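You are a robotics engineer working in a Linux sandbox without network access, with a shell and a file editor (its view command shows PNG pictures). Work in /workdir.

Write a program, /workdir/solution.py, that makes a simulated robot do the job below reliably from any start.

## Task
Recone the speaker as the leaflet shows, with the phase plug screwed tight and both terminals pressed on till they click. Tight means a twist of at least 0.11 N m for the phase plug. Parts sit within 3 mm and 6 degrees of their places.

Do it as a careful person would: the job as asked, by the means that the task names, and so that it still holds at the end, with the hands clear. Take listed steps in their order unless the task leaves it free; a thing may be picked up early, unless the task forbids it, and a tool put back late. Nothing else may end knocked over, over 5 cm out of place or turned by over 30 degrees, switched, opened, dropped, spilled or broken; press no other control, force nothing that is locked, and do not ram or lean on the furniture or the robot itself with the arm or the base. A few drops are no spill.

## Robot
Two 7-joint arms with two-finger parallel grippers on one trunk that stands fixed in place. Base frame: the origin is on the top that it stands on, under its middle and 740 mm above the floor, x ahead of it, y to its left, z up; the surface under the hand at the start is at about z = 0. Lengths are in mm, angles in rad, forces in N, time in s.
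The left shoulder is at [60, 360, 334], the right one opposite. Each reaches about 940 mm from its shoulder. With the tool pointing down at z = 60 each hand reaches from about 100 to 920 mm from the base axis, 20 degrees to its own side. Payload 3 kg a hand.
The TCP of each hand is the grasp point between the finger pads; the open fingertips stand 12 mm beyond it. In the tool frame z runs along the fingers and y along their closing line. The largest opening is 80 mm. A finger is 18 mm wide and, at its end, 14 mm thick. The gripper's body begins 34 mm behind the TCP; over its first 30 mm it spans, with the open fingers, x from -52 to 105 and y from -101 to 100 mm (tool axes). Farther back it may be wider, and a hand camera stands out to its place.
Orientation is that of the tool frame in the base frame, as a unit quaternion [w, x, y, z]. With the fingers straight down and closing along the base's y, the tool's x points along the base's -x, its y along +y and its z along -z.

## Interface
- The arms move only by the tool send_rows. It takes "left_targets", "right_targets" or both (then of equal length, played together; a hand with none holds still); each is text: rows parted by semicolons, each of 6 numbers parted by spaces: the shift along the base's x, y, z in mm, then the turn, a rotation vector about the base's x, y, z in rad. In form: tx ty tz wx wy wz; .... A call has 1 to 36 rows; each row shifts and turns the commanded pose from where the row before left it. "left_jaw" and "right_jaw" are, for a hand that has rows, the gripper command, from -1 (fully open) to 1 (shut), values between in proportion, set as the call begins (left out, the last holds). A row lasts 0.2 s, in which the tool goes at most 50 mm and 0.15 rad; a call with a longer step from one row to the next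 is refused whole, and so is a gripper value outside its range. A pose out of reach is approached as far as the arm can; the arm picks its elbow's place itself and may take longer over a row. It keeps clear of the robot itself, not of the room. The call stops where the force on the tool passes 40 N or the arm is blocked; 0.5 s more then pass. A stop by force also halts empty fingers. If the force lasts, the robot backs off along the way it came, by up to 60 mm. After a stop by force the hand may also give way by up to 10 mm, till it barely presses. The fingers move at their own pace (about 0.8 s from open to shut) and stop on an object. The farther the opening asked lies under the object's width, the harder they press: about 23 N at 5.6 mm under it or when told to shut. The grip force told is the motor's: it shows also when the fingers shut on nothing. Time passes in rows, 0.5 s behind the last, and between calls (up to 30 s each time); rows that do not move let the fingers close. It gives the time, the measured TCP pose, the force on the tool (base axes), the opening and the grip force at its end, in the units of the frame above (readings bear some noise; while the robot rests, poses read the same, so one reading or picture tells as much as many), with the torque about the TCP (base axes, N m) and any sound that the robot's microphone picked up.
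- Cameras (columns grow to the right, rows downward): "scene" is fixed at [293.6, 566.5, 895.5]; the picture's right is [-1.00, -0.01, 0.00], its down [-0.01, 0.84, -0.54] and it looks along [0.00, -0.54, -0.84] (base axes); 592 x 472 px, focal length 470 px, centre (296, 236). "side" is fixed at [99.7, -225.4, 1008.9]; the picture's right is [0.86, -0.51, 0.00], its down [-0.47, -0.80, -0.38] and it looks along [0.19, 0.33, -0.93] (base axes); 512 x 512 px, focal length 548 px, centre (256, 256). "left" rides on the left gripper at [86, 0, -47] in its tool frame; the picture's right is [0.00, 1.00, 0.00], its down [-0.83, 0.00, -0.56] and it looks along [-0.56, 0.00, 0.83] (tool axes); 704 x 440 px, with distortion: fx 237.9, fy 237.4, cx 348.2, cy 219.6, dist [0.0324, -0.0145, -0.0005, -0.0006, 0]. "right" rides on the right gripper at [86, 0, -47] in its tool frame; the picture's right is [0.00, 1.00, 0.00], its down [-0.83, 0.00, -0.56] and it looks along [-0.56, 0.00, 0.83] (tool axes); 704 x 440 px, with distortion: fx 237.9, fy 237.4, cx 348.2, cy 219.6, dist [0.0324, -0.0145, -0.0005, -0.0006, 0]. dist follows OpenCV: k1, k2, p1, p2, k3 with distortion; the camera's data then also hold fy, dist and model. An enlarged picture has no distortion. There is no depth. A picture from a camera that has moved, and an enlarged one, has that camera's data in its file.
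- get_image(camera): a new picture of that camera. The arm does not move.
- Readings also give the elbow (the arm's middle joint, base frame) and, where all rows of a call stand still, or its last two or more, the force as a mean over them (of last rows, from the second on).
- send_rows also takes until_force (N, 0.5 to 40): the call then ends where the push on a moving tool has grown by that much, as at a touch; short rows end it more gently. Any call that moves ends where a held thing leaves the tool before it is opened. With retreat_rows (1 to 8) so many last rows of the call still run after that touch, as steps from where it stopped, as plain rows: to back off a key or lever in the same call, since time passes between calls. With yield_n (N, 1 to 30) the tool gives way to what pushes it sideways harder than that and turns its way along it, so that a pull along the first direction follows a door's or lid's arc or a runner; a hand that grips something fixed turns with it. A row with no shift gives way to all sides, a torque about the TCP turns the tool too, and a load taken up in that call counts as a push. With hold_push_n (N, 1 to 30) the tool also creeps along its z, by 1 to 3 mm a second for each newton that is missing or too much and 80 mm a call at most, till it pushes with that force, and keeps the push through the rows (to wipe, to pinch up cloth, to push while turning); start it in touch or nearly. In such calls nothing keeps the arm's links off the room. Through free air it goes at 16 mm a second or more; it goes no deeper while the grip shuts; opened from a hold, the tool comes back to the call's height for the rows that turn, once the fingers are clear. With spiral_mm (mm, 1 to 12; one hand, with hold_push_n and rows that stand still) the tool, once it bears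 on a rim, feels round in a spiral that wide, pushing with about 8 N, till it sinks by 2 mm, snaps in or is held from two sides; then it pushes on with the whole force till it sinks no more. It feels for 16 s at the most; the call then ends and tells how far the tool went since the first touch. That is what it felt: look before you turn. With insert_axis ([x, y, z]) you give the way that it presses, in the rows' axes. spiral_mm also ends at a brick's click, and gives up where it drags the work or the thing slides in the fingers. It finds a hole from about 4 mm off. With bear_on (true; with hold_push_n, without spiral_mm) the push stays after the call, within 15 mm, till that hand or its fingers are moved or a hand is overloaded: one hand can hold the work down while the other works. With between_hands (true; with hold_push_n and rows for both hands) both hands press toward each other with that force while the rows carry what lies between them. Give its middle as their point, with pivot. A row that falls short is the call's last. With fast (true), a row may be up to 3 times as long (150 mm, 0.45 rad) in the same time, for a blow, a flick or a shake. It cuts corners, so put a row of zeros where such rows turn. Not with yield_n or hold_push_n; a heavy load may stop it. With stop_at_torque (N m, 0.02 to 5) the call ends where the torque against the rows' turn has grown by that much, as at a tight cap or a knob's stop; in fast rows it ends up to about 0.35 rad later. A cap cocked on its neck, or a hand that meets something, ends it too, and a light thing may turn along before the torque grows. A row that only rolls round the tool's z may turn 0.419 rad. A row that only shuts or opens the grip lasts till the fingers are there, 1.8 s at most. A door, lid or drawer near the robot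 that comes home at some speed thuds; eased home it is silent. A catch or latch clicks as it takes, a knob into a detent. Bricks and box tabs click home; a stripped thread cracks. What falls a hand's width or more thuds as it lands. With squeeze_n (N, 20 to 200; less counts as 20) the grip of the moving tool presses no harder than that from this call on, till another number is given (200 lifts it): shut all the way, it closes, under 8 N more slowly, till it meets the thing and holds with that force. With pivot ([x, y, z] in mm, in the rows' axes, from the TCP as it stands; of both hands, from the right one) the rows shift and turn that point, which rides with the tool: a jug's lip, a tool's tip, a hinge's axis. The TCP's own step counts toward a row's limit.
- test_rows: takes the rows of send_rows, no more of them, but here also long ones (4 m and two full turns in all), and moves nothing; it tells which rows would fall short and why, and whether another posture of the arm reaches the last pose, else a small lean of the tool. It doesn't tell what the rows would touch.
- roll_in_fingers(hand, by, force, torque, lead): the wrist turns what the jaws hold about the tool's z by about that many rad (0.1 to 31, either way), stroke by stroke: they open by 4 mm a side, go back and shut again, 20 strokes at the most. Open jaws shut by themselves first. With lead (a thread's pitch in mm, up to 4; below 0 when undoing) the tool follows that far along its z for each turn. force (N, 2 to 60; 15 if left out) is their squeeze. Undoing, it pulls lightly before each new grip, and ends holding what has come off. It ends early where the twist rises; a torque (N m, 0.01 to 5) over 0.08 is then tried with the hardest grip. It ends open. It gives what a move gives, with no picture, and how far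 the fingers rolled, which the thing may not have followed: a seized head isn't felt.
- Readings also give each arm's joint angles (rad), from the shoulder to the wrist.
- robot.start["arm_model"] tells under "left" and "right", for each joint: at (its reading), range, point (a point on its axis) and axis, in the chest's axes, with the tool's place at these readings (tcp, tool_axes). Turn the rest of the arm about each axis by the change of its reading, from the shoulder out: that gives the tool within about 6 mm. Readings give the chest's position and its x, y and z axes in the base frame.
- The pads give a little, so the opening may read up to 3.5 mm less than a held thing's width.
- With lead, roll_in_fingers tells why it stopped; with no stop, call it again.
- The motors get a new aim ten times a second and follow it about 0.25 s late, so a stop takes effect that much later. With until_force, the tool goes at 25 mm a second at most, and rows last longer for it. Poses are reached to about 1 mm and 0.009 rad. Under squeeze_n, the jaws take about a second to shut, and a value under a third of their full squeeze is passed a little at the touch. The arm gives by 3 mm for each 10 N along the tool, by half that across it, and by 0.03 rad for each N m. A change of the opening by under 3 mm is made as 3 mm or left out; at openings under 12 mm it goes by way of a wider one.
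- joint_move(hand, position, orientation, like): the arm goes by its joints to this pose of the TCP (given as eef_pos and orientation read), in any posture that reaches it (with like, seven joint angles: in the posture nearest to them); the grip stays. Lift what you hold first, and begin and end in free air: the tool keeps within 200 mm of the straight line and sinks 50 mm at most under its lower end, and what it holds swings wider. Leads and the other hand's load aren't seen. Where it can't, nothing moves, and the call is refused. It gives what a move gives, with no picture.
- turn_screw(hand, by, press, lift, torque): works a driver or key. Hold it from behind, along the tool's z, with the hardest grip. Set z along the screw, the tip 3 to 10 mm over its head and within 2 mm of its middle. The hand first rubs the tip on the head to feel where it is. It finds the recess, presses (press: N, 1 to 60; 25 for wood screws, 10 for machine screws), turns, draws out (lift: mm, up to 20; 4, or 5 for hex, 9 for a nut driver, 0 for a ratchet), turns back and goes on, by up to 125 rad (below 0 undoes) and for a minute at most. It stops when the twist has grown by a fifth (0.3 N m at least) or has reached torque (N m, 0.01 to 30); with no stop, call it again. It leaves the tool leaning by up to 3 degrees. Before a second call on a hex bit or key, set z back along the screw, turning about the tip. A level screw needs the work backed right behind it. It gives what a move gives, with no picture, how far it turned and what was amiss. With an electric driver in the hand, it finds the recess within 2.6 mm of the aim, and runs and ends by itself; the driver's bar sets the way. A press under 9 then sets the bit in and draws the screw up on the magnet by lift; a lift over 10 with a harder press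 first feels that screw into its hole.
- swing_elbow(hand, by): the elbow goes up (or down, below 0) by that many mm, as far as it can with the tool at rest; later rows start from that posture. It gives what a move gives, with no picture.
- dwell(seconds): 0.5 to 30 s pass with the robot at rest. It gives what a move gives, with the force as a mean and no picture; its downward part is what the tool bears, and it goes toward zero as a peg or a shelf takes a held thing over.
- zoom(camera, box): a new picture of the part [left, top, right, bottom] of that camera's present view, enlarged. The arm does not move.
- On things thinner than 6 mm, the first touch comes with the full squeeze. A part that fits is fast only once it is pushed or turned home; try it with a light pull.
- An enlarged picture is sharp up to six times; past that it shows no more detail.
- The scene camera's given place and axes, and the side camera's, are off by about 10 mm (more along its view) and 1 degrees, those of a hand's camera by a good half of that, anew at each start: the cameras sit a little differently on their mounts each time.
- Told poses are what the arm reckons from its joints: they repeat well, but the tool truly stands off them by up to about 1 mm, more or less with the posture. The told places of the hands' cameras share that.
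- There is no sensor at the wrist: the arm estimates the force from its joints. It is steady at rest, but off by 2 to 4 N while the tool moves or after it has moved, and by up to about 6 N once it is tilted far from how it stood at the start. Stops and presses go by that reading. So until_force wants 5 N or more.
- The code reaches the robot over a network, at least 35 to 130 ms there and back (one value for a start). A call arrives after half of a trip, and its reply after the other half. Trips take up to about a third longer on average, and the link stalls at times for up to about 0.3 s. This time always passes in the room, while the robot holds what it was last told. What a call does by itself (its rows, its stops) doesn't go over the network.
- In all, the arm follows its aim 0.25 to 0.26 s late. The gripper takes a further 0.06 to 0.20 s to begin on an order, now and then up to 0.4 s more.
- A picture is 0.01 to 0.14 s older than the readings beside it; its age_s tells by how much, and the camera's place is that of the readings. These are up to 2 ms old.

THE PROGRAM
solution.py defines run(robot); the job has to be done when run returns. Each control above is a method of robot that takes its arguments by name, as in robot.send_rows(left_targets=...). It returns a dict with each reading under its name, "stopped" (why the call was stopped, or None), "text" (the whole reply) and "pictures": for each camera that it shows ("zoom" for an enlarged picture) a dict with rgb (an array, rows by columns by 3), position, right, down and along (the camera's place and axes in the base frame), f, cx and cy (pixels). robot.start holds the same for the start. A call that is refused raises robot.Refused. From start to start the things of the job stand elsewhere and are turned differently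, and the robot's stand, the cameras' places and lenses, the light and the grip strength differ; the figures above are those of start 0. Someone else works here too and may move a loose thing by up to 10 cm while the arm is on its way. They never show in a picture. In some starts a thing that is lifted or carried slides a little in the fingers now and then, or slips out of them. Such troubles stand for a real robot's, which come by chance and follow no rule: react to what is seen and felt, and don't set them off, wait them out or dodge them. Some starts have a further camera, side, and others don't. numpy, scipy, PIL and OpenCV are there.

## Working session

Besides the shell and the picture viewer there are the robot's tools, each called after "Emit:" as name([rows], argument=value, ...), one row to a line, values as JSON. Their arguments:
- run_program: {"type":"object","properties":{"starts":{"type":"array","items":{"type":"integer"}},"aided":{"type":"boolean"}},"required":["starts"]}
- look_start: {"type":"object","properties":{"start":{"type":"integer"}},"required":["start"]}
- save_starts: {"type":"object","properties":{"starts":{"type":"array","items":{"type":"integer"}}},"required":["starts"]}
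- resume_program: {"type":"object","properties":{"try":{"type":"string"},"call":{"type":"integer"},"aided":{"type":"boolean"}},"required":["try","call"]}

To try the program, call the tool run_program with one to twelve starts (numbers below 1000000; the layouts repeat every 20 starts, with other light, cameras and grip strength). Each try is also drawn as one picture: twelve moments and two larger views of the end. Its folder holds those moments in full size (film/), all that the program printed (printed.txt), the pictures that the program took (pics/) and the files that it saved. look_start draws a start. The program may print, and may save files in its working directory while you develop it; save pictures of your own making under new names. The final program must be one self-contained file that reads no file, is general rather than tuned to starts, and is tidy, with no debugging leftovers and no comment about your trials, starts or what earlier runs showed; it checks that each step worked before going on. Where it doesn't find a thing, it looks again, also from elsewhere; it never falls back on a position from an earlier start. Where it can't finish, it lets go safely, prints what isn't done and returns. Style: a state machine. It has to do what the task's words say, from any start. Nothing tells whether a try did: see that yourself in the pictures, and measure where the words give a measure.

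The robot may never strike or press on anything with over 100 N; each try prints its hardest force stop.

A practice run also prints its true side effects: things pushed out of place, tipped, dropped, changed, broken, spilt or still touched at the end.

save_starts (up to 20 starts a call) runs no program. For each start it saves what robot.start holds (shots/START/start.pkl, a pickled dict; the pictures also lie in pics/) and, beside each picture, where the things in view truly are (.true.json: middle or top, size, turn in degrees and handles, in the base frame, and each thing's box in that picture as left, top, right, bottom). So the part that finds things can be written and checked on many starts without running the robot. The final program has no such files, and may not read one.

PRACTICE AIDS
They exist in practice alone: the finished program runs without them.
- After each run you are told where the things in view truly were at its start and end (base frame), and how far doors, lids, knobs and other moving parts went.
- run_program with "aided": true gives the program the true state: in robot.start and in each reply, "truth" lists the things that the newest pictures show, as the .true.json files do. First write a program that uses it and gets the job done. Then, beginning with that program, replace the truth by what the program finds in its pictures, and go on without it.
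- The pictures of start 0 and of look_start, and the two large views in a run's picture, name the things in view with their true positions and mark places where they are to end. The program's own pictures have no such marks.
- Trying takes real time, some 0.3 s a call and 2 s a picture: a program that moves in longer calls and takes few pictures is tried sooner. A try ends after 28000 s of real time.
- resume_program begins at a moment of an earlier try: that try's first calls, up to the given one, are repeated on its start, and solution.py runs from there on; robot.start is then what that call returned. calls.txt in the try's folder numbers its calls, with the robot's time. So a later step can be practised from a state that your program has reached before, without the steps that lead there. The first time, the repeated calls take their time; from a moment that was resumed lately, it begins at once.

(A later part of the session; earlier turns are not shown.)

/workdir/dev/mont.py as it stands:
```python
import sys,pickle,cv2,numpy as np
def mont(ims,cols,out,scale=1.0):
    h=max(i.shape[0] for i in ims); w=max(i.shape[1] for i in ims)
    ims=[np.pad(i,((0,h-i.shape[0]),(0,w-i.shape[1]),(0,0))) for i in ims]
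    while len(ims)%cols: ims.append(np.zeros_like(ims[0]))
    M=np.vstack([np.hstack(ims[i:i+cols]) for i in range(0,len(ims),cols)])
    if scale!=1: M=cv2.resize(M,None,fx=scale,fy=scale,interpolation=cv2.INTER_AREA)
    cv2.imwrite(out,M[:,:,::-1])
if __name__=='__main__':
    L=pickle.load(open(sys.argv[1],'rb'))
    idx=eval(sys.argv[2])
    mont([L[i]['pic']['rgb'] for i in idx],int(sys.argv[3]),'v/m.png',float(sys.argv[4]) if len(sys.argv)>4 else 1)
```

```bash
cd /workdir; grep -n "" runs/025_start201/dev.log | sed -n 1,140p | cut -c1-200
```

```text
1:SURVEY t=0 cpu=0  
2:    pic 0 r (328.9 -109.2 270.3 h0 t30)
3:    pic 1 r (362.7 66.7 191.7 h-0 t19)
4:    pic 2 r (328.3 187.1 189.0 h-0 t6)
5:    pic 3 r (328.4 -53.7 188.6 h0 t6)
6:    pic 4 r (328.0 33.4 184.2 h50 t0)
7:    pic 5 r (330.4 96.8 184.7 h-50 t0)
8:    pic 6 r (353.4 82.6 190.8 h100 t24)
9:  calibrated right True [-1.9  2.9 -4.3 13.6  3.2 -0.7] basket[355.8  63.9  42.7] z[  0   0 100] q0.65 err[-0.4 -1.2 -0.3] tilt0
10:    pic 7 l (340.0 199.8 270.0 h0 t30)
11:    pic 8 l (360.7 64.8 191.4 h0 t19)
12:    pic 9 l (330.8 185.6 189.3 h0 t6)
13:    pic 10 l (329.2 -53.2 189.0 h0 t7)
14:    pic 11 l (330.7 30.0 186.0 h50 t0)
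15:    pic 12 l (333.1 97.6 185.3 h-50 t0)
16:    pic 13 l (356.6 44.1 190.8 h-100 t24)
17:  calibrated left True [-1.9 -1.4 -7.9 -1.  -5.6 -0.7] basket[358.3  64.3  42.7] z[  0   0 100] q0.56 err[ 2.  -0.7 -0.3] tilt0
18:    basket[358.3  64.3  42.7] z[  0   0 100] q0.56 err[ 2.  -0.7 -0.3] tilt0
19:    cream t[ 354.3 -188.7    6.5] z[  0   0 100] q0.52 
20:    green t[349.3 308.2   6.5] z[  0   0 100] q0.49 
21:    leaflet[514.5  10.2 131.9] z[  0   0 100] q0.63 err[ 4.5 -8.4 -2. ] tilt0
22:    cloth[426. 542.  35.] z[  0   0 100] q0.00 
23:    spider[ 414.7 -125.2   10.6] z[  0   0 100] q0.82 err[ 0.7 -1.2 -0.4] tilt0
24:    cone[368.4 326.7  19.4] z[  0   0 100] q0.73 err[ 1.4 -1.3 -0.6] tilt0
25:    black t[ 169.1 -211.     7.9] z[-96 -29   0] q0.68 err[ 0.1 -1.  -0.1] tilt90
26:    phase p[247.7 359.2  17.9] z[24 97  0] q0.63 err[ 1.7 -0.8 -0.1] tilt90
27:    voice c[257.6 236.3  21.7] z[ -7 100   0] q0.68 err[-2.4  8.3 -8.3] tilt0
28:    red ter[ 241.2 -145.8   12.9] z[ -1 100   0] q0.69 err[ 0.2 -0.8 -0.1] tilt90
29:    gasket[ 398.5 -240.9   11. ] z[  0   0 100] q0.68 err[ 0.3 -0.9 -0. ] tilt0
30:    gasket[ 344.5 -241.    11. ] z[  0   0 100] q0.70 err[ 0.3 -1.   0. ] tilt0
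31:    gasket[ 290.4 -241.2   11. ] z[  0   0 100] q0.67 err[ 0.2 -1.2 -0. ] tilt0
32:    gasket[ 452.5 -240.7   11. ] z[  0   0 100] q0.65 err[ 0.3 -0.7 -0. ] tilt0
33:INSPECT t=75 cpu=16 voice coil 
34:    pic 14 r (260.6 219.3 132.1 h100 t2)
35:    pic 15 r (260.6 219.3 132.1 h100 t2)
36:  pin True voice c[258.5 227.   30.1] z[  0   0 100] q0.89 err[-1.5 -1.   0.1] tilt0
37:APPROACH t=95 cpu=18 voice coil 
38:PICK t=101 cpu=18 voice coil S right w32 o56
39:    pic 16 r (259.8 226.2 97.0 h75 t-0)
40:  sees True voice c[258.9 226.6  30. ] z[  0   0 100] q0.89 err[-1.1 -1.4  0. ] tilt0
41:    pic 17 r (259.0 227.7 57.3 h75 t-0)
42:  sees True voice c[259.  226.9  30. ] z[  0   0 100] q0.85 err[-1.  -1.1 -0. ] tilt0
43:    pic 18 r (259.0 225.9 104.1 h75 t0)
44:  hold True op 31.9 [-0.9 -0.5 21.1] lean 0.6 voice c[259.8 226.6  83. ] z[ -1   1 100] q0.79 err[-1.2 -0.4 -0. ] tilt1
45:CARRY t=109 cpu=19 voice coil 
46:ALIGN t=114 cpu=19 voice coil 
47:    pic 19 r (358.5 63.5 121.1 h55 t0)
48:  hold True op 31.9 [-1.  -0.9 21.3] lean 0.1 voice c[359.6  63.9  99.8] z[  0   0 100] q0.75 err[-0.4 -1.1 -0.2] tilt0
49:  speaker True [356.2  64.   -0.2] yaw 0.15 q0.75
50:    pic 20 r (355.7 63.4 115.8 h55 t0)
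51:  hold True op 31.9 [-0.8 -0.8 21.4] lean 0.3 voice c[356.6  63.7  94.4] z[  0   0 100] q0.72 err[-1.4 -1.3 -0.6] tilt0
52:  speaker True [355.9  64.2  -0.2] yaw 0.15 q0.71
53:  aligned [-0.  -0.5  0.3  3.5 -3.6  2.7]
54:INSERT t=117 cpu=20 voice coil 
55:    ! send_rows (354.7 63.6 58.4 h55 t0) F [-0.3, -1.0, 2.5] op 31.9 stopped in row 26 (right hand): touch ["stopped in row 26 (right hand): the force on the tool changed by as much as was asked; t
56:  left 0.2 F [-0.3, -1.0, 2.5] off [-0.3 -0.3] False
57:CHECK t=124 cpu=20 voice coil 
58:    pic 21 r (354.4 64.0 103.3 h55 t0)
59:  speaker True [356.1  64.3  -0.2] yaw 0.22 q0.65
60:  sits True [-0.6 -0.6  0.1] voice c[355.5  63.6  36.9] z[  0   0 100] q0.88 err[-0.5 -0.4 -0.1] tilt0
61:INSPECT t=127 cpu=21 spider 
62:    pic 22 l (405.3 -111.0 122.2 h-60 t2)
63:    pic 23 l (405.3 -111.0 122.2 h-60 t2)
64:  pin True spider[ 415.3 -124.3   11. ] z[  0   0 100] q0.75 err[ 1.3 -0.3 -0. ] tilt0
65:APPROACH t=138 cpu=22 spider 
66:PICK t=150 cpu=22 spider S right w40 o60
67:    pic 24 r (414.6 -124.4 68.4 h45 t-0)
68:  sees True spider[ 413.  -124.6   11.1] z[  0   0 100] q0.77 err[-1.  -0.6  0.1] tilt0
69:    pic 25 r (413.6 -124.4 27.8 h45 t-0)
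70:  sees True spider[ 413.  -124.5   10.9] z[  0   0 100] q0.84 err[-1.  -0.5 -0.1] tilt0
71:    pic 26 r (412.7 -125.0 75.5 h45 t0)
72:  hold True op 38.6 [-0.5 -0.6 11.8] lean 0.0 spider[ 413.5 -125.1   63.7] z[  0   0 100] q0.76 err[-0.5 -1.1 -0.3] tilt0
73:CARRY t=158 cpu=23 spider 
74:ALIGN t=164 cpu=23 spider 
75:    pic 27 r (354.5 64.1 96.1 h55 t0)
76:  hold True op 38.6 [-0.5 -0.4 12. ] lean 0.1 spider[355.1  64.2  84.1] z[  0   0 100] q0.75 err[-0.9 -0.8  0.1] tilt0
77:  speaker True [355.7  63.9  -0.3] yaw 0.17 q0.61
78:    pic 28 r (354.9 63.3 88.9 h55 t0)
79:  hold True op 38.6 [-0.6 -0.7 11.6] lean 0.2 spider[355.8  63.3  77.3] z[  0   0 100] q0.73 err[-1.2 -0.7  0.3] tilt0
80:  speaker True [356.2  64.   -0.1] yaw 0.17 q0.61
81:  aligned [-0.   0.4  0.4 -6.2 -0.2  3.2]
82:INSERT t=168 cpu=25 spider 
83:    ! send_rows (355.3 63.6 68.0 h55 t-0) F [-0.9, -2.8, 5.3] op 31.4 stopped in row 9 (right hand): touch ["stopped in row 9 (right hand): the force on the tool changed by as much as was asked; th
84:  left 7.1 F [-0.9, -2.8, 5.3] off [0.6 0.2] False
85:RELEASE t=171 cpu=25 spider 
86:INSPECT t=174 cpu=25 spider 
87:    pic 29 r (347.3 50.2 166.5 h60 t2)
88:    pic 30 r (347.3 50.2 166.5 h60 t2)
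89:  pin True spider[354.3  62.1  54.3] z[  5  -1 100] q0.52 err[-1.7 -1.9  4.3] tilt0
90:APPROACH t=178 cpu=26 spider 
91:PICK t=183 cpu=26 spider S right w40 o60
92:    pic 31 r (355.0 62.2 111.0 h55 t2)
93:  sees True spider[355.9  60.3  54.4] z[  5  -2 100] q0.41 err[-0.1 -3.7  4.4] tilt0
94:    pic 32 r (355.8 59.9 70.9 h43 t1)
95:  sees False spider[355.9  60.3  54.4] z[  5  -2 100] q0.41 err[-0.1 -3.7  4.4] tilt0
96:RELEASE t=186 cpu=26 spider 
97:INSPECT t=188 cpu=26 spider 
98:    pic 33 r (346.5 46.6 165.0 h60 t2)
99:    pic 34 r (346.5 46.6 165.0 h60 t2)
100:  pin True spider[353.9  59.3  60. ] z[ 7  7 99] q0.42 err[-2.1 -4.7 10. ] tilt0
101:APPROACH t=192 cpu=27 spider 
102:PICK t=197 cpu=27 spider S right w40 o60
103:    pic 35 r (354.9 59.7 116.4 h58 t5)
104:  sees False spider[353.9  59.3  60. ] z[ 7  7 99] q0.42 err[-2.1 -4.7 10. ] tilt0
105:INSPECT t=197 cpu=28 spider 
106:    pic 36 r (344.7 45.0 170.5 h60 t2)
107:    pic 37 r (344.7 45.0 170.5 h60 t2)
108:  pin True spider[352.6  57.7  59.9] z[  4   4 100] q0.51 err[-3.4 -6.3  9.9] tilt0
109:APPROACH t=201 cpu=28 spider 
110:PICK t=206 cpu=29 spider S right w40 o60
111:    pic 38 r (353.1 57.3 117.3 h52 t3)
112:  sees True spider[352.4  57.7  59.8] z[  4   4 100] q0.41 err[-3.6 -6.3  9.8] tilt0
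113:    pic 39 r (352.7 58.7 76.4 h54 t3)
114:  sees False spider[352.4  57.7  59.8] z[  4   4 100] q0.41 err[-3.6 -6.3  9.8] tilt0
115:RELEASE t=208 cpu=29 spider 
116:INSPECT t=210 cpu=29 spider 
117:    pic 40 r (342.7 43.6 170.6 h60 t2)
118:    pic 41 r (342.7 43.6 170.6 h60 t2)
119:  pin True spider[352.4  57.8  60. ] z[  4   4 100] q0.52 err[-3.6 -6.2 10. ] tilt0
120:APPROACH t=214 cpu=30 spider 
121:PICK t=219 cpu=30 spider S right w40 o60
122:    pic 42 r (352.8 57.6 116.8 h54 t3)
123:  sees True spider[352.7  57.5  59.8] z[  4   4 100] q0.40 err[-3.3 -6.5  9.8] tilt0
124:    pic 43 r (352.4 58.7 77.4 h55 t3)
125:  sees False spider[352.7  57.5  59.8] z[  4   4 100] q0.40 err[-3.3 -6.5  9.8] tilt0
126:RELEASE t=221 cpu=30 spider 
127:INSPECT t=224 cpu=30 spider 
128:    pic 44 r (342.4 43.4 170.4 h60 t2)
129:    pic 45 r (342.4 43.4 170.4 h60 t2)
130:  pin True spider[354.3  58.   60.1] z[11  2 99] q0.42 err[-1.7 -6.  10.1] tilt0
131:APPROACH t=228 cpu=31 spider 
132:INSPECT t=228 cpu=32 spider 
133:    pic 46 r (344.3 44.5 170.3 h60 t2)
134:    pic 47 r (344.3 44.5 170.3 h60 t2)
135:  pin True spider[354.6  58.1  59.6] z[12  1 99] q0.42 err[-1.4 -5.9  9.6] tilt0
136:APPROACH t=231 cpu=32 spider 
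137:PICK t=236 cpu=33 spider S right w40 o60
138:    pic 48 r (354.3 58.9 115.9 h79 t2)
139:  sees False spider[354.6  58.1  59.6] z[12  1 99] q0.42 err[-1.4 -5.9  9.6] tilt0
140:INSPECT t=236 cpu=33 spider 
```

```bash
cd /workdir; grep -n "" runs/025_start205/dev.log | awk '/INSPECT t=382/{f=1} f' | head -60 | cut -c1-200; echo; grep -n "" runs/025_start9/dev.log | awk '/INSPECT t=128/{f=1} f' | head -32 | cut -c1-200
```

```text
226:INSPECT t=382 cpu=46 phase plug 
227:    pic 71 r (284.1 313.8 127.4 h120 t2)
228:    pic 72 r (284.1 313.8 127.4 h120 t2)
229:  pin True phase p[264.9 334.5  17.9] z[-48  88   0] q0.86 err[ 0.9  0.5 -0.1] tilt90
230:APPROACH t=392 cpu=47 phase plug 
231:PICK t=397 cpu=48 phase plug X right w25 o46
232:    pic 73 r (268.0 336.5 64.2 h119 t0)
233:  sees True phase p[264.6 334.7  18.1] z[-48  88   0] q0.85 err[0.6 0.7 0.1] tilt90
234:    pic 74 r (263.9 334.4 23.8 h119 t0)
235:  sees True phase p[264.9 334.9  18.2] z[-48  88   0] q0.85 err[0.9 0.9 0.2] tilt90
236:    pic 75 r (265.0 334.4 72.3 h119 t0)
237:  hold True op 24.4 [-0.6 -1.2  1.2] lean 90.2 phase p[265.8 335.5  71.1] z[-48  88   0] q0.87 err[0.8 1.5 0.1] tilt91
238:SET_DOWN t=404 cpu=48 phase plug 
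239:    pic 76 r (321.4 272.1 48.9 h61 t0)
240:  hold True op 24.4 [-0.7 -0.1  1.2] lean 90.6 phase p[321.9 272.6  47.7] z[49 87 -1] q0.92 err[0.9 0.6 0.7] tilt91
241:    ! send_rows (321.2 271.8 19.6 h60 t0) F [-1.0, -0.9, 0.7] op 24.4 stopped in row 11 (right hand): touch ["stopped in row 11 (right hand): the force on the tool changed by as much as was asked;
242:RELEASE t=411 cpu=49 phase plug 
243:INSPECT t=415 cpu=49 phase plug 
244:    pic 77 r (315.7 259.4 128.2 h60 t2)
245:    pic 78 r (315.7 259.4 128.2 h60 t2)
246:  pin True phase p[322.1 272.   18.1] z[50 87  0] q0.91 err[1.1 1.  0.1] tilt90
247:APPROACH t=418 cpu=50 phase plug 
248:PICK t=435 cpu=51 phase plug T left w25 o46
249:    pic 79 l (323.9 273.6 68.0 h-120 t-30)
250:  sees True phase p[320.8 271.5  18.2] z[50 87  0] q0.93 err[-0.2  0.5  0.2] tilt90
251:    pic 80 l (321.9 274.8 26.3 h-120 t-30)
252:  sees False phase p[320.8 271.5  18.2] z[50 87  0] q0.93 err[-0.2  0.5  0.2] tilt90
253:RELEASE t=437 cpu=51 phase plug 
254:INSPECT t=440 cpu=51 phase plug 
255:    pic 81 r (312.7 257.2 129.8 h60 t3)
256:    pic 82 r (312.7 257.2 129.8 h60 t3)
257:  pin True phase p[322.2 271.7  18. ] z[50 86  0] q0.93 err[1.2 0.7 0. ] tilt90
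258:APPROACH t=455 cpu=53 phase plug 
259:PICK t=470 cpu=53 phase plug T left w25 o46
260:    pic 83 l (324.0 276.0 66.5 h-120 t-30)
261:  sees True phase p[320.6 271.1  18.1] z[50 87  0] q0.93 err[-0.4  0.1  0.1] tilt90
262:    pic 84 l (321.7 273.8 27.7 h-120 t-30)
263:  sees False phase p[320.6 271.1  18.1] z[50 87  0] q0.93 err[-0.4  0.1  0.1] tilt90
264:RELEASE t=472 cpu=54 phase plug 
265:INSPECT t=475 cpu=54 phase plug 
266:    pic 85 r (311.5 256.0 129.3 h60 t2)
267:    pic 86 r (311.5 256.0 129.3 h60 t2)
268:  pin True phase p[322.  271.9  18.1] z[50 87  0] q0.91 err[1.  0.9 0.1] tilt90
269:APPROACH t=490 cpu=55 phase plug 
270:PICK t=506 cpu=56 phase plug T left w25 o46
271:    pic 87 l (323.1 273.4 67.8 h-120 t-30)
272:  sees True phase p[320.7 271.4  18.1] z[50 87  0] q0.93 err[-0.3  0.4  0.1] tilt90
273:    pic 88 l (322.2 274.6 27.2 h-120 t-30)
274:  sees False phase p[320.7 271.4  18.1] z[50 87  0] q0.93 err[-0.3  0.4  0.1] tilt90
275:RELEASE t=508 cpu=56 phase plug 
276:INSPECT t=510 cpu=56 phase plug 
277:    pic 89 r (314.1 256.6 128.5 h60 t3)
278:    pic 90 r (314.1 256.6 128.5 h60 t3)
279:  pin True phase p[322.  271.9  18.1] z[50 87  0] q0.91 err[1.  0.9 0.1] tilt90
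280:APPROACH t=525 cpu=58 phase plug 
281:PICK t=541 cpu=59 phase plug T left w25 o46
282:    pic 91 l (324.3 272.8 66.8 h-120 t-30)
283:  sees True phase p[321.2 271.7  18.2] z[50 87  0] q0.93 err[0.2 0.7 0.2] tilt90
284:    pic 92 l (322.8 274.3 26.9 h-120 t-30)
285:  sees False phase p[321.2 271.7  18.2] z[50 87  0] q0.93 err[0.2 0.7 0.2] tilt90

60:INSPECT t=128 cpu=21 spider 
61:    pic 22 l (405.5 -115.0 122.8 h-60 t2)
62:    pic 23 l (405.5 -115.0 122.8 h-60 t2)
63:  pin True spider[ 414.9 -129.7   10.9] z[  0   0 100] q0.77 err[-0.1  0.3 -0.1] tilt0
64:APPROACH t=139 cpu=22 spider 
65:PICK t=152 cpu=23 spider S right w40 o60
66:    pic 24 r (414.4 -129.4 68.3 h45 t-0)
67:  sees True spider[ 413.6 -128.2   11. ] z[  0   0 100] q0.80 err[ 5.6 -0.2  0. ] tilt0
68:    ! send_rows (414.5 -127.5 28.6 h45 t0) F [-1.9, -0.4, 0.8] op 59.8 stopped in row 7 (right hand): touch ["stopped in row 7 (right hand): the force on the tool changed by as much as was asked; t
69:RELEASE t=155 cpu=23 spider 
70:INSPECT t=158 cpu=23 spider 
71:    pic 25 l (405.1 -112.6 120.7 h-60 t2)
72:    pic 26 l (405.1 -112.6 120.7 h-60 t2)
73:  pin True spider[ 385.7 -122.    10.9] z[  0   0 100] q0.79 err[-0.3 -0.  -0.1] tilt0
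74:APPROACH t=168 cpu=24 spider 
75:PICK t=180 cpu=25 spider S right w40 o60
76:    pic 27 r (385.3 -122.3 67.7 h45 t-0)
77:  sees True spider[ 386.1 -121.    10.9] z[  0   0 100] q0.80 err[ 0.1  1.  -0.1] tilt0
78:    pic 28 r (385.9 -120.7 28.0 h45 t-0)
79:  sees True spider[ 386.1 -121.    11. ] z[  0   0 100] q0.87 err[ 0.1  1.  -0. ] tilt0
80:    pic 29 r (385.8 -121.0 75.6 h45 t0)
81:  hold True op 38.4 [ 0.   0.4 11.6] lean 0.5 spider[ 385.5 -120.8   64. ] z[  1  -1 100] q0.76 err[0.5 1.2 0. ] tilt0
82:CARRY t=188 cpu=26 spider 
83:ALIGN t=194 cpu=26 spider 
84:    pic 30 r (358.3 66.9 96.0 h55 t0)
85:  hold True op 38.7 [-0.   0.2 11.5] lean 0.3 spider[358.3  66.9  84.5] z[  0   0 100] q0.73 err[0.3 0.9 0.5] tilt0
86:  speaker True [357.3  65.8  -0. ] yaw -0.05 q0.65
87:    pic 31 r (358.2 65.4 88.3 h55 t0)
88:  hold True op 38.7 [-0.2  0.6 11.5] lean 0.3 spider[357.9  65.8  76.8] z[  0   0 100] q0.73 err[ 0.9  0.8 -0.2] tilt0
89:  speaker True [357.3  66.1  -0.1] yaw -0.02 q0.65
90:  aligned [ 0.2  0.2  0.2 -0.2  3.8  6.7]
91:INSERT t=198 cpu=28 spider 
```

```bash
cd /workdir; python3 dev/rp.py 025_start205 "[79,80]" 2 0.8 draw; cp v/m.png v/m1.png;  python3 dev/rp.py 025_start201 "[28,30,31,34]" 2 0.8 draw
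```

```text
(no output)
```

View /workdir/v/m1.png

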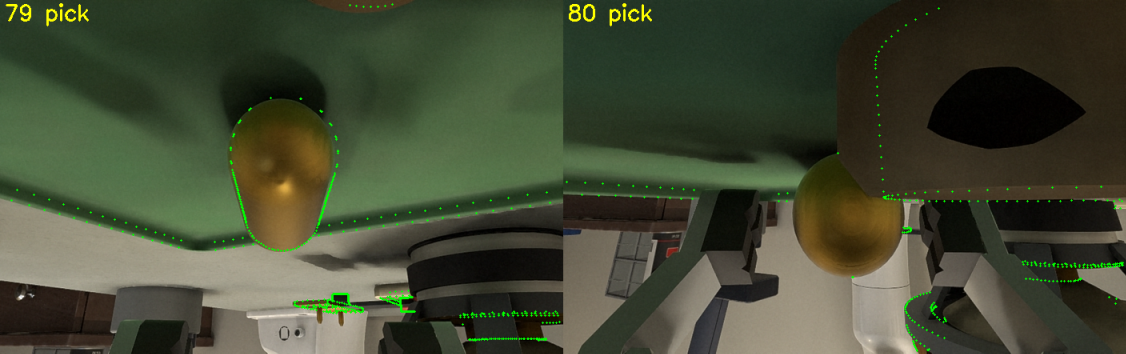

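View /workdir/v/m.png

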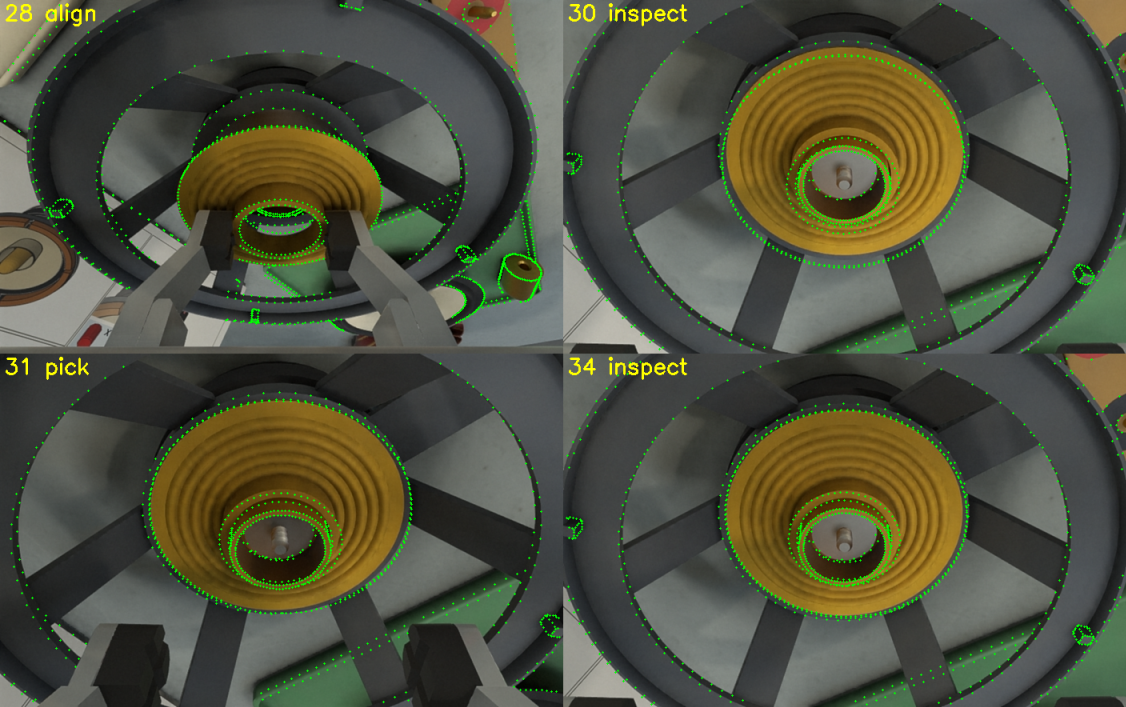

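```bash
cd /workdir; grep -n "" runs/025_start9/dev.log | awk '/gasket/{f=1} /INSPECT t=[0-9]+ cpu=[0-9]+ gasket/{g=1} g' | grep -v " pic " | sed -n '20,34p;70,112p' | cut -c1-230
```

```text
152:INSPECT t=290 cpu=37 gasket 
155:  pin True gasket[ 242.3 -258.3   11. ] z[  0   0 100] q0.80 err[0.1 0.3 0. ] tilt0
156:APPROACH t=298 cpu=38 gasket 
157:INSPECT t=298 cpu=38 gasket 
160:  pin True gasket[ 343.8 -245.1   11. ] z[  0   0 100] q0.83 err[-0.4 -0.  -0. ] tilt0
161:APPROACH t=302 cpu=39 gasket 
162:PICK t=308 cpu=39 gasket S left w10 o27
164:  sees True gasket[ 343.9 -244.8   11. ] z[  0   0 100] q0.84 err[-0.3  0.3  0. ] tilt0
166:  sees True gasket[ 343.8 -245.2   11. ] z[  0   0 100] q0.85 err[-0.4 -0.1  0. ] tilt0
168:  hold True op 10.2 [ 0.4 -0.4 12.3] lean 0.4 gasket[ 343.7 -244.9   64.2] z[  0  -1 100] q0.77 err[-0.5  0.1  0.2] tilt1
169:CARRY t=316 cpu=40 gasket 
170:ALIGN t=324 cpu=40 gasket 
172:  hold True op 9.9 [ 4.8 -0.2 12.3] lean 0.2 gasket[351.8 147.1 110. ] z[  0   0 100] q0.84 err[-0.7 -1.1  0. ] tilt0
173:  speaker True [356.6  64.5  -0.2] yaw -0.13 q0.63
175:  hold True op 9.9 [ 4.2 -0.4 12.3] lean 0.3 gasket[356.9 146.3 101.4] z[  1   0 100] q0.80 err[-0.  -0.9  0.4] tilt0
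225:  pin True gasket[ 242.3 -258.5   11. ] z[  0   0 100] q0.80 err[0.2 0.2 0. ] tilt0
226:APPROACH t=405 cpu=49 gasket 
227:    test fails l (261.7 -293.4 70.9 h-47 t-20) (261.7 -293.4 70.9 h-47 t-20) 17 left hand would fall short: row 14, 15, 16, 17, 18, 19, 20, 21 (row 14: the arm would meet the robot's body; short by 7.0 mm and 0.07 rad; another
228:    test fails l (261.7 -293.4 70.9 h-47 t-20) (261.7 -293.4 70.9 h-47 t-20) 17 left hand would fall short: row 20 (row 20: the arm would meet the robot's body; short by 25.0 mm and 0.0 rad; another posture of the arm reaches 
229:    test fails l (261.7 -293.4 90.0 h-47 t-20) (261.7 -293.4 70.9 h-47 t-20) 16 left hand would fall short: row 19 (row 19: the arm would meet the robot's body; short by 22.0 mm and 0.0 rad; another posture of the arm reaches 
230:    test fails l (261.7 -293.4 90.0 h-47 t-20) (261.7 -293.4 70.9 h-47 t-20) 16 left hand would fall short: row 19 (row 19: the arm would meet the robot's body; short by 24.0 mm and 0.0 rad; another posture of the arm reaches 
231:    test fails l (261.7 -293.4 130.0 h-47 t-20) (261.7 -293.4 70.9 h-47 t-20) 15 left hand would fall short: row 18 (row 18: the arm would meet the robot's body; short by 22.0 mm and 0.0 rad; another posture of the arm reaches
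232:    test fails l (261.7 -293.4 170.0 h-47 t-20) (261.7 -293.4 70.9 h-47 t-20) 16 left hand would fall short: row 19 (row 19: the arm would meet the robot's body; short by 25.0 mm and 0.0 rad; another posture of the arm reaches
233:    test fails l (261.7 -293.4 210.0 h-47 t-20) (261.7 -293.4 70.9 h-47 t-20) 16 left hand would fall short: row 19 (row 19: the arm would meet the robot's body; short by 24.0 mm and 0.0 rad; another posture of the arm reaches
234:    test fails l (261.7 -293.4 260.0 h-47 t-20) (261.7 -293.4 70.9 h-47 t-20) 15 left hand would fall short: row 18 (row 18: the arm would meet the robot's body; short by 24.0 mm and 0.0 rad; another posture of the arm reaches
235:    no travel l (261.7 -293.4 70.9 h-47 t-20)
236:    test fails l (261.7 -293.4 70.9 h-47 t-20) (261.7 -293.4 70.9 h-47 t-20) 17 left hand would fall short: row 14, 15, 16, 17, 18, 19, 20, 21 (row 14: the arm would meet the robot's body; short by 7.0 mm and 0.07 rad; another
237:    test fails l (261.7 -293.4 70.9 h-47 t-20) (261.7 -293.4 70.9 h-47 t-20) 17 left hand would fall short: row 20 (row 20: the arm would meet the robot's body; short by 25.0 mm and 0.0 rad; another posture of the arm reaches 
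238:    test fails l (261.7 -293.4 90.0 h-47 t-20) (261.7 -293.4 70.9 h-47 t-20) 16 left hand would fall short: row 19 (row 19: the arm would meet the robot's body; short by 22.0 mm and 0.0 rad; another posture of the arm reaches 
239:    test fails l (261.7 -293.4 90.0 h-47 t-20) (261.7 -293.4 70.9 h-47 t-20) 16 left hand would fall short: row 19 (row 19: the arm would meet the robot's body; short by 24.0 mm and 0.0 rad; another posture of the arm reaches 
240:    test fails l (261.7 -293.4 130.0 h-47 t-20) (261.7 -293.4 70.9 h-47 t-20) 15 left hand would fall short: row 18 (row 18: the arm would meet the robot's body; short by 22.0 mm and 0.0 rad; another posture of the arm reaches
241:    test fails l (261.7 -293.4 170.0 h-47 t-20) (261.7 -293.4 70.9 h-47 t-20) 16 left hand would fall short: row 19 (row 19: the arm would meet the robot's body; short by 25.0 mm and 0.0 rad; another posture of the arm reaches
242:    test fails l (261.7 -293.4 210.0 h-47 t-20) (261.7 -293.4 70.9 h-47 t-20) 16 left hand would fall short: row 19 (row 19: the arm would meet the robot's body; short by 24.0 mm and 0.0 rad; another posture of the arm reaches
243:    test fails l (261.7 -293.4 260.0 h-47 t-20) (261.7 -293.4 70.9 h-47 t-20) 15 left hand would fall short: row 18 (row 18: the arm would meet the robot's body; short by 24.0 mm and 0.0 rad; another posture of the arm reaches
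244:    no travel l (261.7 -293.4 70.9 h-47 t-20)
245:PICK t=418 cpu=50 gasket X left w10 o19
247:  sees True gasket[ 242.5 -258.3   11. ] z[  0   0 100] q0.78 err[0.4 0.3 0. ] tilt0
249:  sees True gasket[ 242.7 -258.1   11. ] z[  0   0 100] q0.69 err[ 0.6  0.5 -0. ] tilt0
251:  hold True op 10.2 [-41.6 -10.9   0.9] lean 0.3 gasket[ 243.8 -256.3   63.8] z[  0  -1 100] q0.69 err[-0.3  0.1 -1.2] tilt2
252:SET_DOWN t=426 cpu=50 gasket 
254:  hold True op 10.2 [-41.7 -11.    0.8] lean 1.3 gasket[ 322.5 -149.6   40.6] z[  2   0 100] q0.61 err[ 0.3 -0.6 -1.2] tilt1
255:    ! send_rows (312.6 -110.8 25.2 h-60 t20) F [1.1, 1.6, 2.2] op 10.2 stopped in row 11 (left hand): touch ["stopped in row 11 (left hand): the force on the tool changed by as much as was asked; the commanded pose now lies on
256:RELEASE t=436 cpu=51 gasket 
257:INSPECT t=440 cpu=51 gasket 
260:  pin True gasket[ 322.1 -149.7   11. ] z[  0   0 100] q0.83 err[-0.1  0.3 -0. ] tilt0
261:APPROACH t=444 cpu=52 gasket 
262:PICK t=450 cpu=52 gasket S left w10 o27
264:  sees True gasket[ 321.8 -149.6   11. ] z[  0   0 100] q0.84 err[-0.4  0.4 -0. ] tilt0
266:  sees True gasket[ 321.9 -149.8   11. ] z[  0   0 100] q0.85 err[-0.3  0.1 -0. ] tilt0
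268:  hold True op 10.2 [-21.9  -3.2  12.5] lean 0.2 gasket[ 321.9 -150.5   63.7] z[  0   0 100] q0.73 err[-0.3 -0.4 -0.4] tilt0
269:CARRY t=458 cpu=53 gasket 
270:ALIGN t=468 cpu=53 gasket 
272:  hold True op 10.2 [-21.5  -2.8  12.5] lean 0.1 gasket[276.8  66.  108.8] z[  0   0 100] q0.69 err[ 1.   0.1 -1.1] tilt0
273:  speaker True [357.6  65.   -0.3] yaw 0.02 q0.63
275:  hold True op 10.2 [-21.6  -2.8  12.5] lean 0.1 gasket[275.8  65.  102.6] z[  0   0 100] q0.72 err[ 1.  -0.  -0.4] tilt0
276:  speaker True [357.5  65.2  -0.5] yaw -0.01 q0.63
277:  aligned [-0.   0.1  0.1  1.1 -1.9 -3.8]
278:INSERT t=473 cpu=55 gasket 
```

```bash
cd /workdir; grep -n "" runs/025_start211/dev.log | awk '/INSPECT t=[0-9]+ cpu=[0-9]+ gasket/{g=1} g' | grep -v " pic " | sed -n '20,62p' | cut -c1-200;  grep -n "" runs/025_start211/dev.log | awk '/INSPECT t=458/{g=1} g' | head -50 | cut -c1-420
```

```text
144:INSPECT t=271 cpu=35 gasket 
147:  pin True gasket[ 346.6 -237.5   11.2] z[  0   0 100] q0.81 err[ 0.4 -0.7  0.2] tilt0
148:APPROACH t=280 cpu=36 gasket 
149:PICK t=286 cpu=37 gasket S left w10 o27
151:  sees True gasket[ 345.7 -237.5   11.3] z[  0   0 100] q0.82 err[-0.4 -0.6  0.3] tilt0
153:  sees True gasket[ 346.6 -237.7   11.5] z[  0   0 100] q0.84 err[ 0.4 -0.9  0.5] tilt0
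155:  hold True op 10.8 [-0.8  0.1 11.2] lean 0.3 gasket[ 346.8 -238.    64.9] z[  1   0 100] q0.82 err[ 0.6 -0.4 -0. ] tilt0
156:CARRY t=294 cpu=37 gasket 
157:ALIGN t=303 cpu=38 gasket 
159:  hold True op 10.8 [-0.5 -0.  11.2] lean 0.5 gasket[307.1 -16.5 109. ] z[  0   1 100] q0.69 err[ 0.2  0.7 -0.1] tilt0
160:  speaker True [306.2  65.8   0.7] yaw -0.59 q0.49
162:  hold True op 10.8 [-0.8 -0.2 11.2] lean 0.1 gasket[304.9 -16.6 103.1] z[  0   0 100] q0.72 err[0.1 0.6 0.1] tilt1
163:  speaker True [306.   65.8   0.8] yaw -0.55 q0.48
164:  aligned [-0.1 -0.1 -0.1 -8.4 -1.2 -4.2]
165:INSERT t=307 cpu=39 gasket 
166:    ! send_rows (306.1 -16.8 99.4 h179 t-0) F [1.0, -2.0, 1.9] op 10.8 stopped in row 4 (left hand): touch ["stopped in row 4 (left hand): the force on the tool changed by as much as was asked; th
167:  left -0.6 F [1.0, -2.0, 1.9] off [ 0.2 -0.1] False
168:CHECK t=309 cpu=39 gasket 
170:  speaker True [306.1  65.7   0.8] yaw -0.60 q0.50
171:  sits False [ 0.8 -0.2  0.1] gasket[306.  -16.8  88.9] z[  3  -9 100] q0.76 err[0.3 0.4 0.8] tilt6
172:INSPECT t=313 cpu=39 gasket 
175:  pin True gasket[305.8 -16.4  88.3] z[  3 -11  99] q0.89 err[0.  0.8 0.3] tilt6
176:APPROACH t=322 cpu=40 gasket 
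177:PICK t=337 cpu=41 gasket S right w10 o27
179:  sees True gasket[306.6 -17.7  88.2] z[  3 -11  99] q0.75 err[ 0.9 -0.5  0.3] tilt6
181:  sees True gasket[306.4 -17.8  88.1] z[  3 -11  99] q0.69 err[ 0.6 -0.6  0.2] tilt6
183:  hold True op 9.9 [ 4.2 -0.3 12.3] lean 6.7 gasket[301.9 -18.7 141. ] z[  3 -11  99] q0.81 err[0.9 0.4 1.1] tilt6
184:CARRY t=344 cpu=41 gasket 
185:ALIGN t=350 cpu=42 gasket 
187:  hold True op 9.9 [ 4.4 -0.7 12.3] lean 0.1 gasket[303.8 -16.8 108.7] z[  0   0 100] q0.80 err[ 0.9 -0.6  0.8] tilt0
188:  speaker True [308.1  64.5   0. ] yaw -0.09 q0.44
190:  hold True op 9.9 [ 4.6 -0.5 12.4] lean 0.2 gasket[307.9 -18.4 101.5] z[  0   0 100] q0.84 err[ 1.  -0.2  0.5] tilt0
191:  speaker True [308.2  64.8  -0.3] yaw -0.16 q0.50
192:  aligned [-0.5  0.3 -0.4 -0.2 -2.8  0.5]
193:INSERT t=354 cpu=43 gasket 
194:    ! send_rows (312.7 -16.9 100.3 h4 t1) F [2.1, -3.1, -0.3] op 9.9 stopped in row 4 (right hand): touch ["stopped in row 4 (right hand): the force on the tool changed by as much as was asked; th
195:  left 0.3 F [2.1, -3.1, -0.3] off [ 0.2 -0.4] False
196:CHECK t=356 cpu=43 gasket 
198:  speaker True [307.1  64.3  -0.1] yaw 0.29 q0.56
199:  sits True [ 0.8 -0.3 -0.2] gasket[308.3 -18.2  87.7] z[  0   0 100] q0.66 err[ 1.4  0.  -0.3] tilt0
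200:INSPECT t=360 cpu=43 gasket 
203:  pin True gasket[ 238.8 -227.8   11.1] z[  0   0 100] q0.82 err[0.6 0.1 0.1] tilt0
204:APPROACH t=372 cpu=45 gasket 
256:INSPECT t=458 cpu=52 phase plug 
257:    ! send_rows (216.6 271.2 148.6 h118 t2) F [2.0, -3.5, -1.0] op 80.1 None ['right hand out of reach, approached as far as the arm can: row 32 (row 32: the arm would meet the other arm; short by 12.0 mm and 0.035 rad)']
258:    no travel r (212.6 282.4 146.9 h120 t2)
259:    pic 79 r (216.8 286.6 146.6 h140 t2)
260:    pic 80 r (216.8 286.6 146.6 h140 t2)
261:  pin True phase p[204.4 297.1  36.5] z[  0   0 100] q0.44 err[ 1.4 -0.9  0.5] tilt0
262:APPROACH t=479 cpu=55 phase plug 
263:PICK t=490 cpu=55 phase plug S right w25 o46
264:    pic 81 r (206.8 293.9 103.9 h136 t-1)
265:  sees True phase p[204.2 297.3  36.4] z[  0   0 100] q0.50 err[ 1.2 -0.7  0.4] tilt0
266:    ! send_rows (205.2 297.1 65.1 h135 t-0) F [2.2, -3.9, 0.4] op 45.9 None ["right hand out of reach, approached as far as the arm can: row 8 (row 8: the arm would meet the robot's body; short by 6.0 mm and 0.0 rad)"]
267:    pic 82 r (205.2 297.1 65.1 h135 t-0)
268:  sees True phase p[204.1 297.4  36.2] z[  0   0 100] q0.56 err[ 1.1 -0.6  0.2] tilt0
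269:    ! send_rows (205.1 297.1 65.0 h135 t-0) F [2.2, -3.9, 0.5] op 45.9 None ["right hand out of reach, approached as far as the arm can: row 1 (row 1: the arm would meet the robot's body; short by 4.0 mm and 0.0 rad)"]
270:RELEASE t=493 cpu=55 phase plug 
271:INSPECT t=496 cpu=55 phase plug 
272:    pic 83 r (208.8 286.4 142.0 h123 t-2)
273:    pic 84 r (208.8 286.4 142.0 h123 t-2)
274:  pin True phase p[204.2 297.3  36.4] z[  0   0 100] q0.48 err[ 1.2 -0.7  0.4] tilt0
275:APPROACH t=504 cpu=57 phase plug 
276:    test fails r (204.2 297.3 130.0 h135 t-0) (204.2 297.3 99.9 h135 t-0) 35 right hand would fall short: row 6 (row 6: the arm would meet the other arm; short by 1.0 mm and 0.052 rad; another posture of the arm reaches the last pose)
277:    test fails r (204.2 297.3 170.0 h135 t-0) (204.2 297.3 99.9 h135 t-0) 35 right hand would fall short: row 7, 8, 9, 10, 11, 12, 13, 14, 15, 16, 20, 21, 22 (row 7: the arm would meet the other arm; short by 2.0 mm and 0.087 rad; another posture 
278:    no travel r (204.2 297.3 99.9 h135 t-0)
279:    test fails r (204.2 297.3 130.0 h150 t0) (204.2 297.3 99.9 h150 t0) 37 right hand would fall short: row 7 (row 7: the arm would meet the other arm; short by 1.0 mm and 0.052 rad; another posture of the arm reaches the last pose)
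280:    test fails r (204.2 297.3 170.0 h150 t0) (204.2 297.3 99.9 h150 t0) 37 right hand would fall short: row 7, 8, 9, 10, 11, 12, 13, 14, 15, 16 (row 7: the arm would meet the other arm; short by 1.0 mm and 0.07 rad; another posture of the arm re
281:    no travel r (204.2 297.3 99.9 h150 t0)
282:    test fails r (204.2 297.3 130.0 h165 t0) (204.2 297.3 99.9 h165 t0) 39 right hand would fall short: row 7, 8 (row 7: the arm would meet the other arm; short by 1.0 mm and 0.07 rad; another posture of the arm reaches the last pose)
283:    test fails r (204.2 297.3 170.0 h165 t0) (204.2 297.3 99.9 h165 t0) 39 right hand would fall short: row 7, 8, 9, 10, 11, 12, 13, 14, 15, 16, 22, 23, 24 (row 7: the arm would meet the other arm; short by 1.0 mm and 0.07 rad; another posture o
284:    no travel r (204.2 297.3 99.9 h165 t0)
285:    test fails r (204.2 297.3 130.0 h-180 t0) (204.2 297.3 99.9 h-180 t0) 41 right hand would fall short: row 7, 8, 9, 10 (row 7: the arm would meet the other arm; short by 1.0 mm and 0.07 rad; another posture of the arm reaches the last pose)
286:    test fails r (204.2 297.3 170.0 h-180 t0) (204.2 297.3 99.9 h-180 t0) 41 right hand would fall short: row 8, 9, 10, 11, 12, 13, 14, 15, 16, 17, 23, 24, 25 (row 8: the arm would meet the other arm; short by 1.0 mm and 0.105 rad; another posture
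287:    no travel r (204.2 297.3 99.9 h-180 t0)
288:PICK t=520 cpu=60 phase plug X right w25 o46
289:    pic 85 r (201.6 302.6 98.2 h122 t-24)
290:  sees True phase p[203.9 297.6  36.4] z[  0   0 100] q0.58 err[ 0.9 -0.4  0.4] tilt0
291:    pic 86 r (203.6 297.1 63.1 h120 t-20)
292:  sees True phase p[203.8 297.7  36.3] z[  0   0 100] q0.71 err[ 0.8 -0.3  0.3] tilt0
293:    pic 87 r (203.8 297.6 109.7 h120 t-20)
294:  hold True op 25.2 [ 7.1 -0.5 19.1] lean 0.4 phase p[204.3 297.6  89.3] z[  1   0 100] q0.76 err[ 1.3 -0.4  0.3] tilt0
295:SET_DOWN t=528 cpu=61 phase plug 
296:    test fails r (259.7 270.4 87.0 h60 t-20) (259.7 270.4 87.0 h60 t-20) 34 right hand would fall short: row 12, 13, 14, 15, 16, 17 (row 12: the arm would meet the robot's body; short by 4.0 mm and 0.087 rad; another posture of the arm reaches th
297:    test fails r (259.7 270.4 90.0 h60 t-20) (259.7 270.4 87.0 h60 t-20) 34 right hand would fall short: row 12, 13, 14, 15, 16, 17, 18, 19, 20 (row 12: the arm would meet the robot's body; short by 4.0 mm and 0.087 rad; another posture of the ar
298:    pic 88 r (258.2 274.7 83.3 h62 t-24)
299:  hold True op 25.2 [ 6.9 -0.9 19.3] lean 5.7 phase p[261.  275.1  63. ] z[ -9  -4 100] q0.65 err[1.  0.1 0. ] tilt6
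300:    ! send_rows (258.4 274.6 57.8 h62 t-24) F [1.9, -5.1, -1.8] op 25.2 stopped in row 10 (right hand): touch ["stopped in row 10 (right hand): the force on the tool changed by as much as was asked; the commanded pose now lies on the row's line, as far along as "]
301:RELEASE t=542 cpu=61 phase plug 
302:INSPECT t=545 cpu=61 phase plug 
303:    pic 89 r (255.3 260.1 148.4 h83 t-2)
304:    pic 90 r (255.3 260.1 148.4 h83 t-2)
305:  pin True phase p[264.2 275.4  36.4] z[  0   0 100] q0.54 err[ 1.2 -0.6  0.4] tilt0
```

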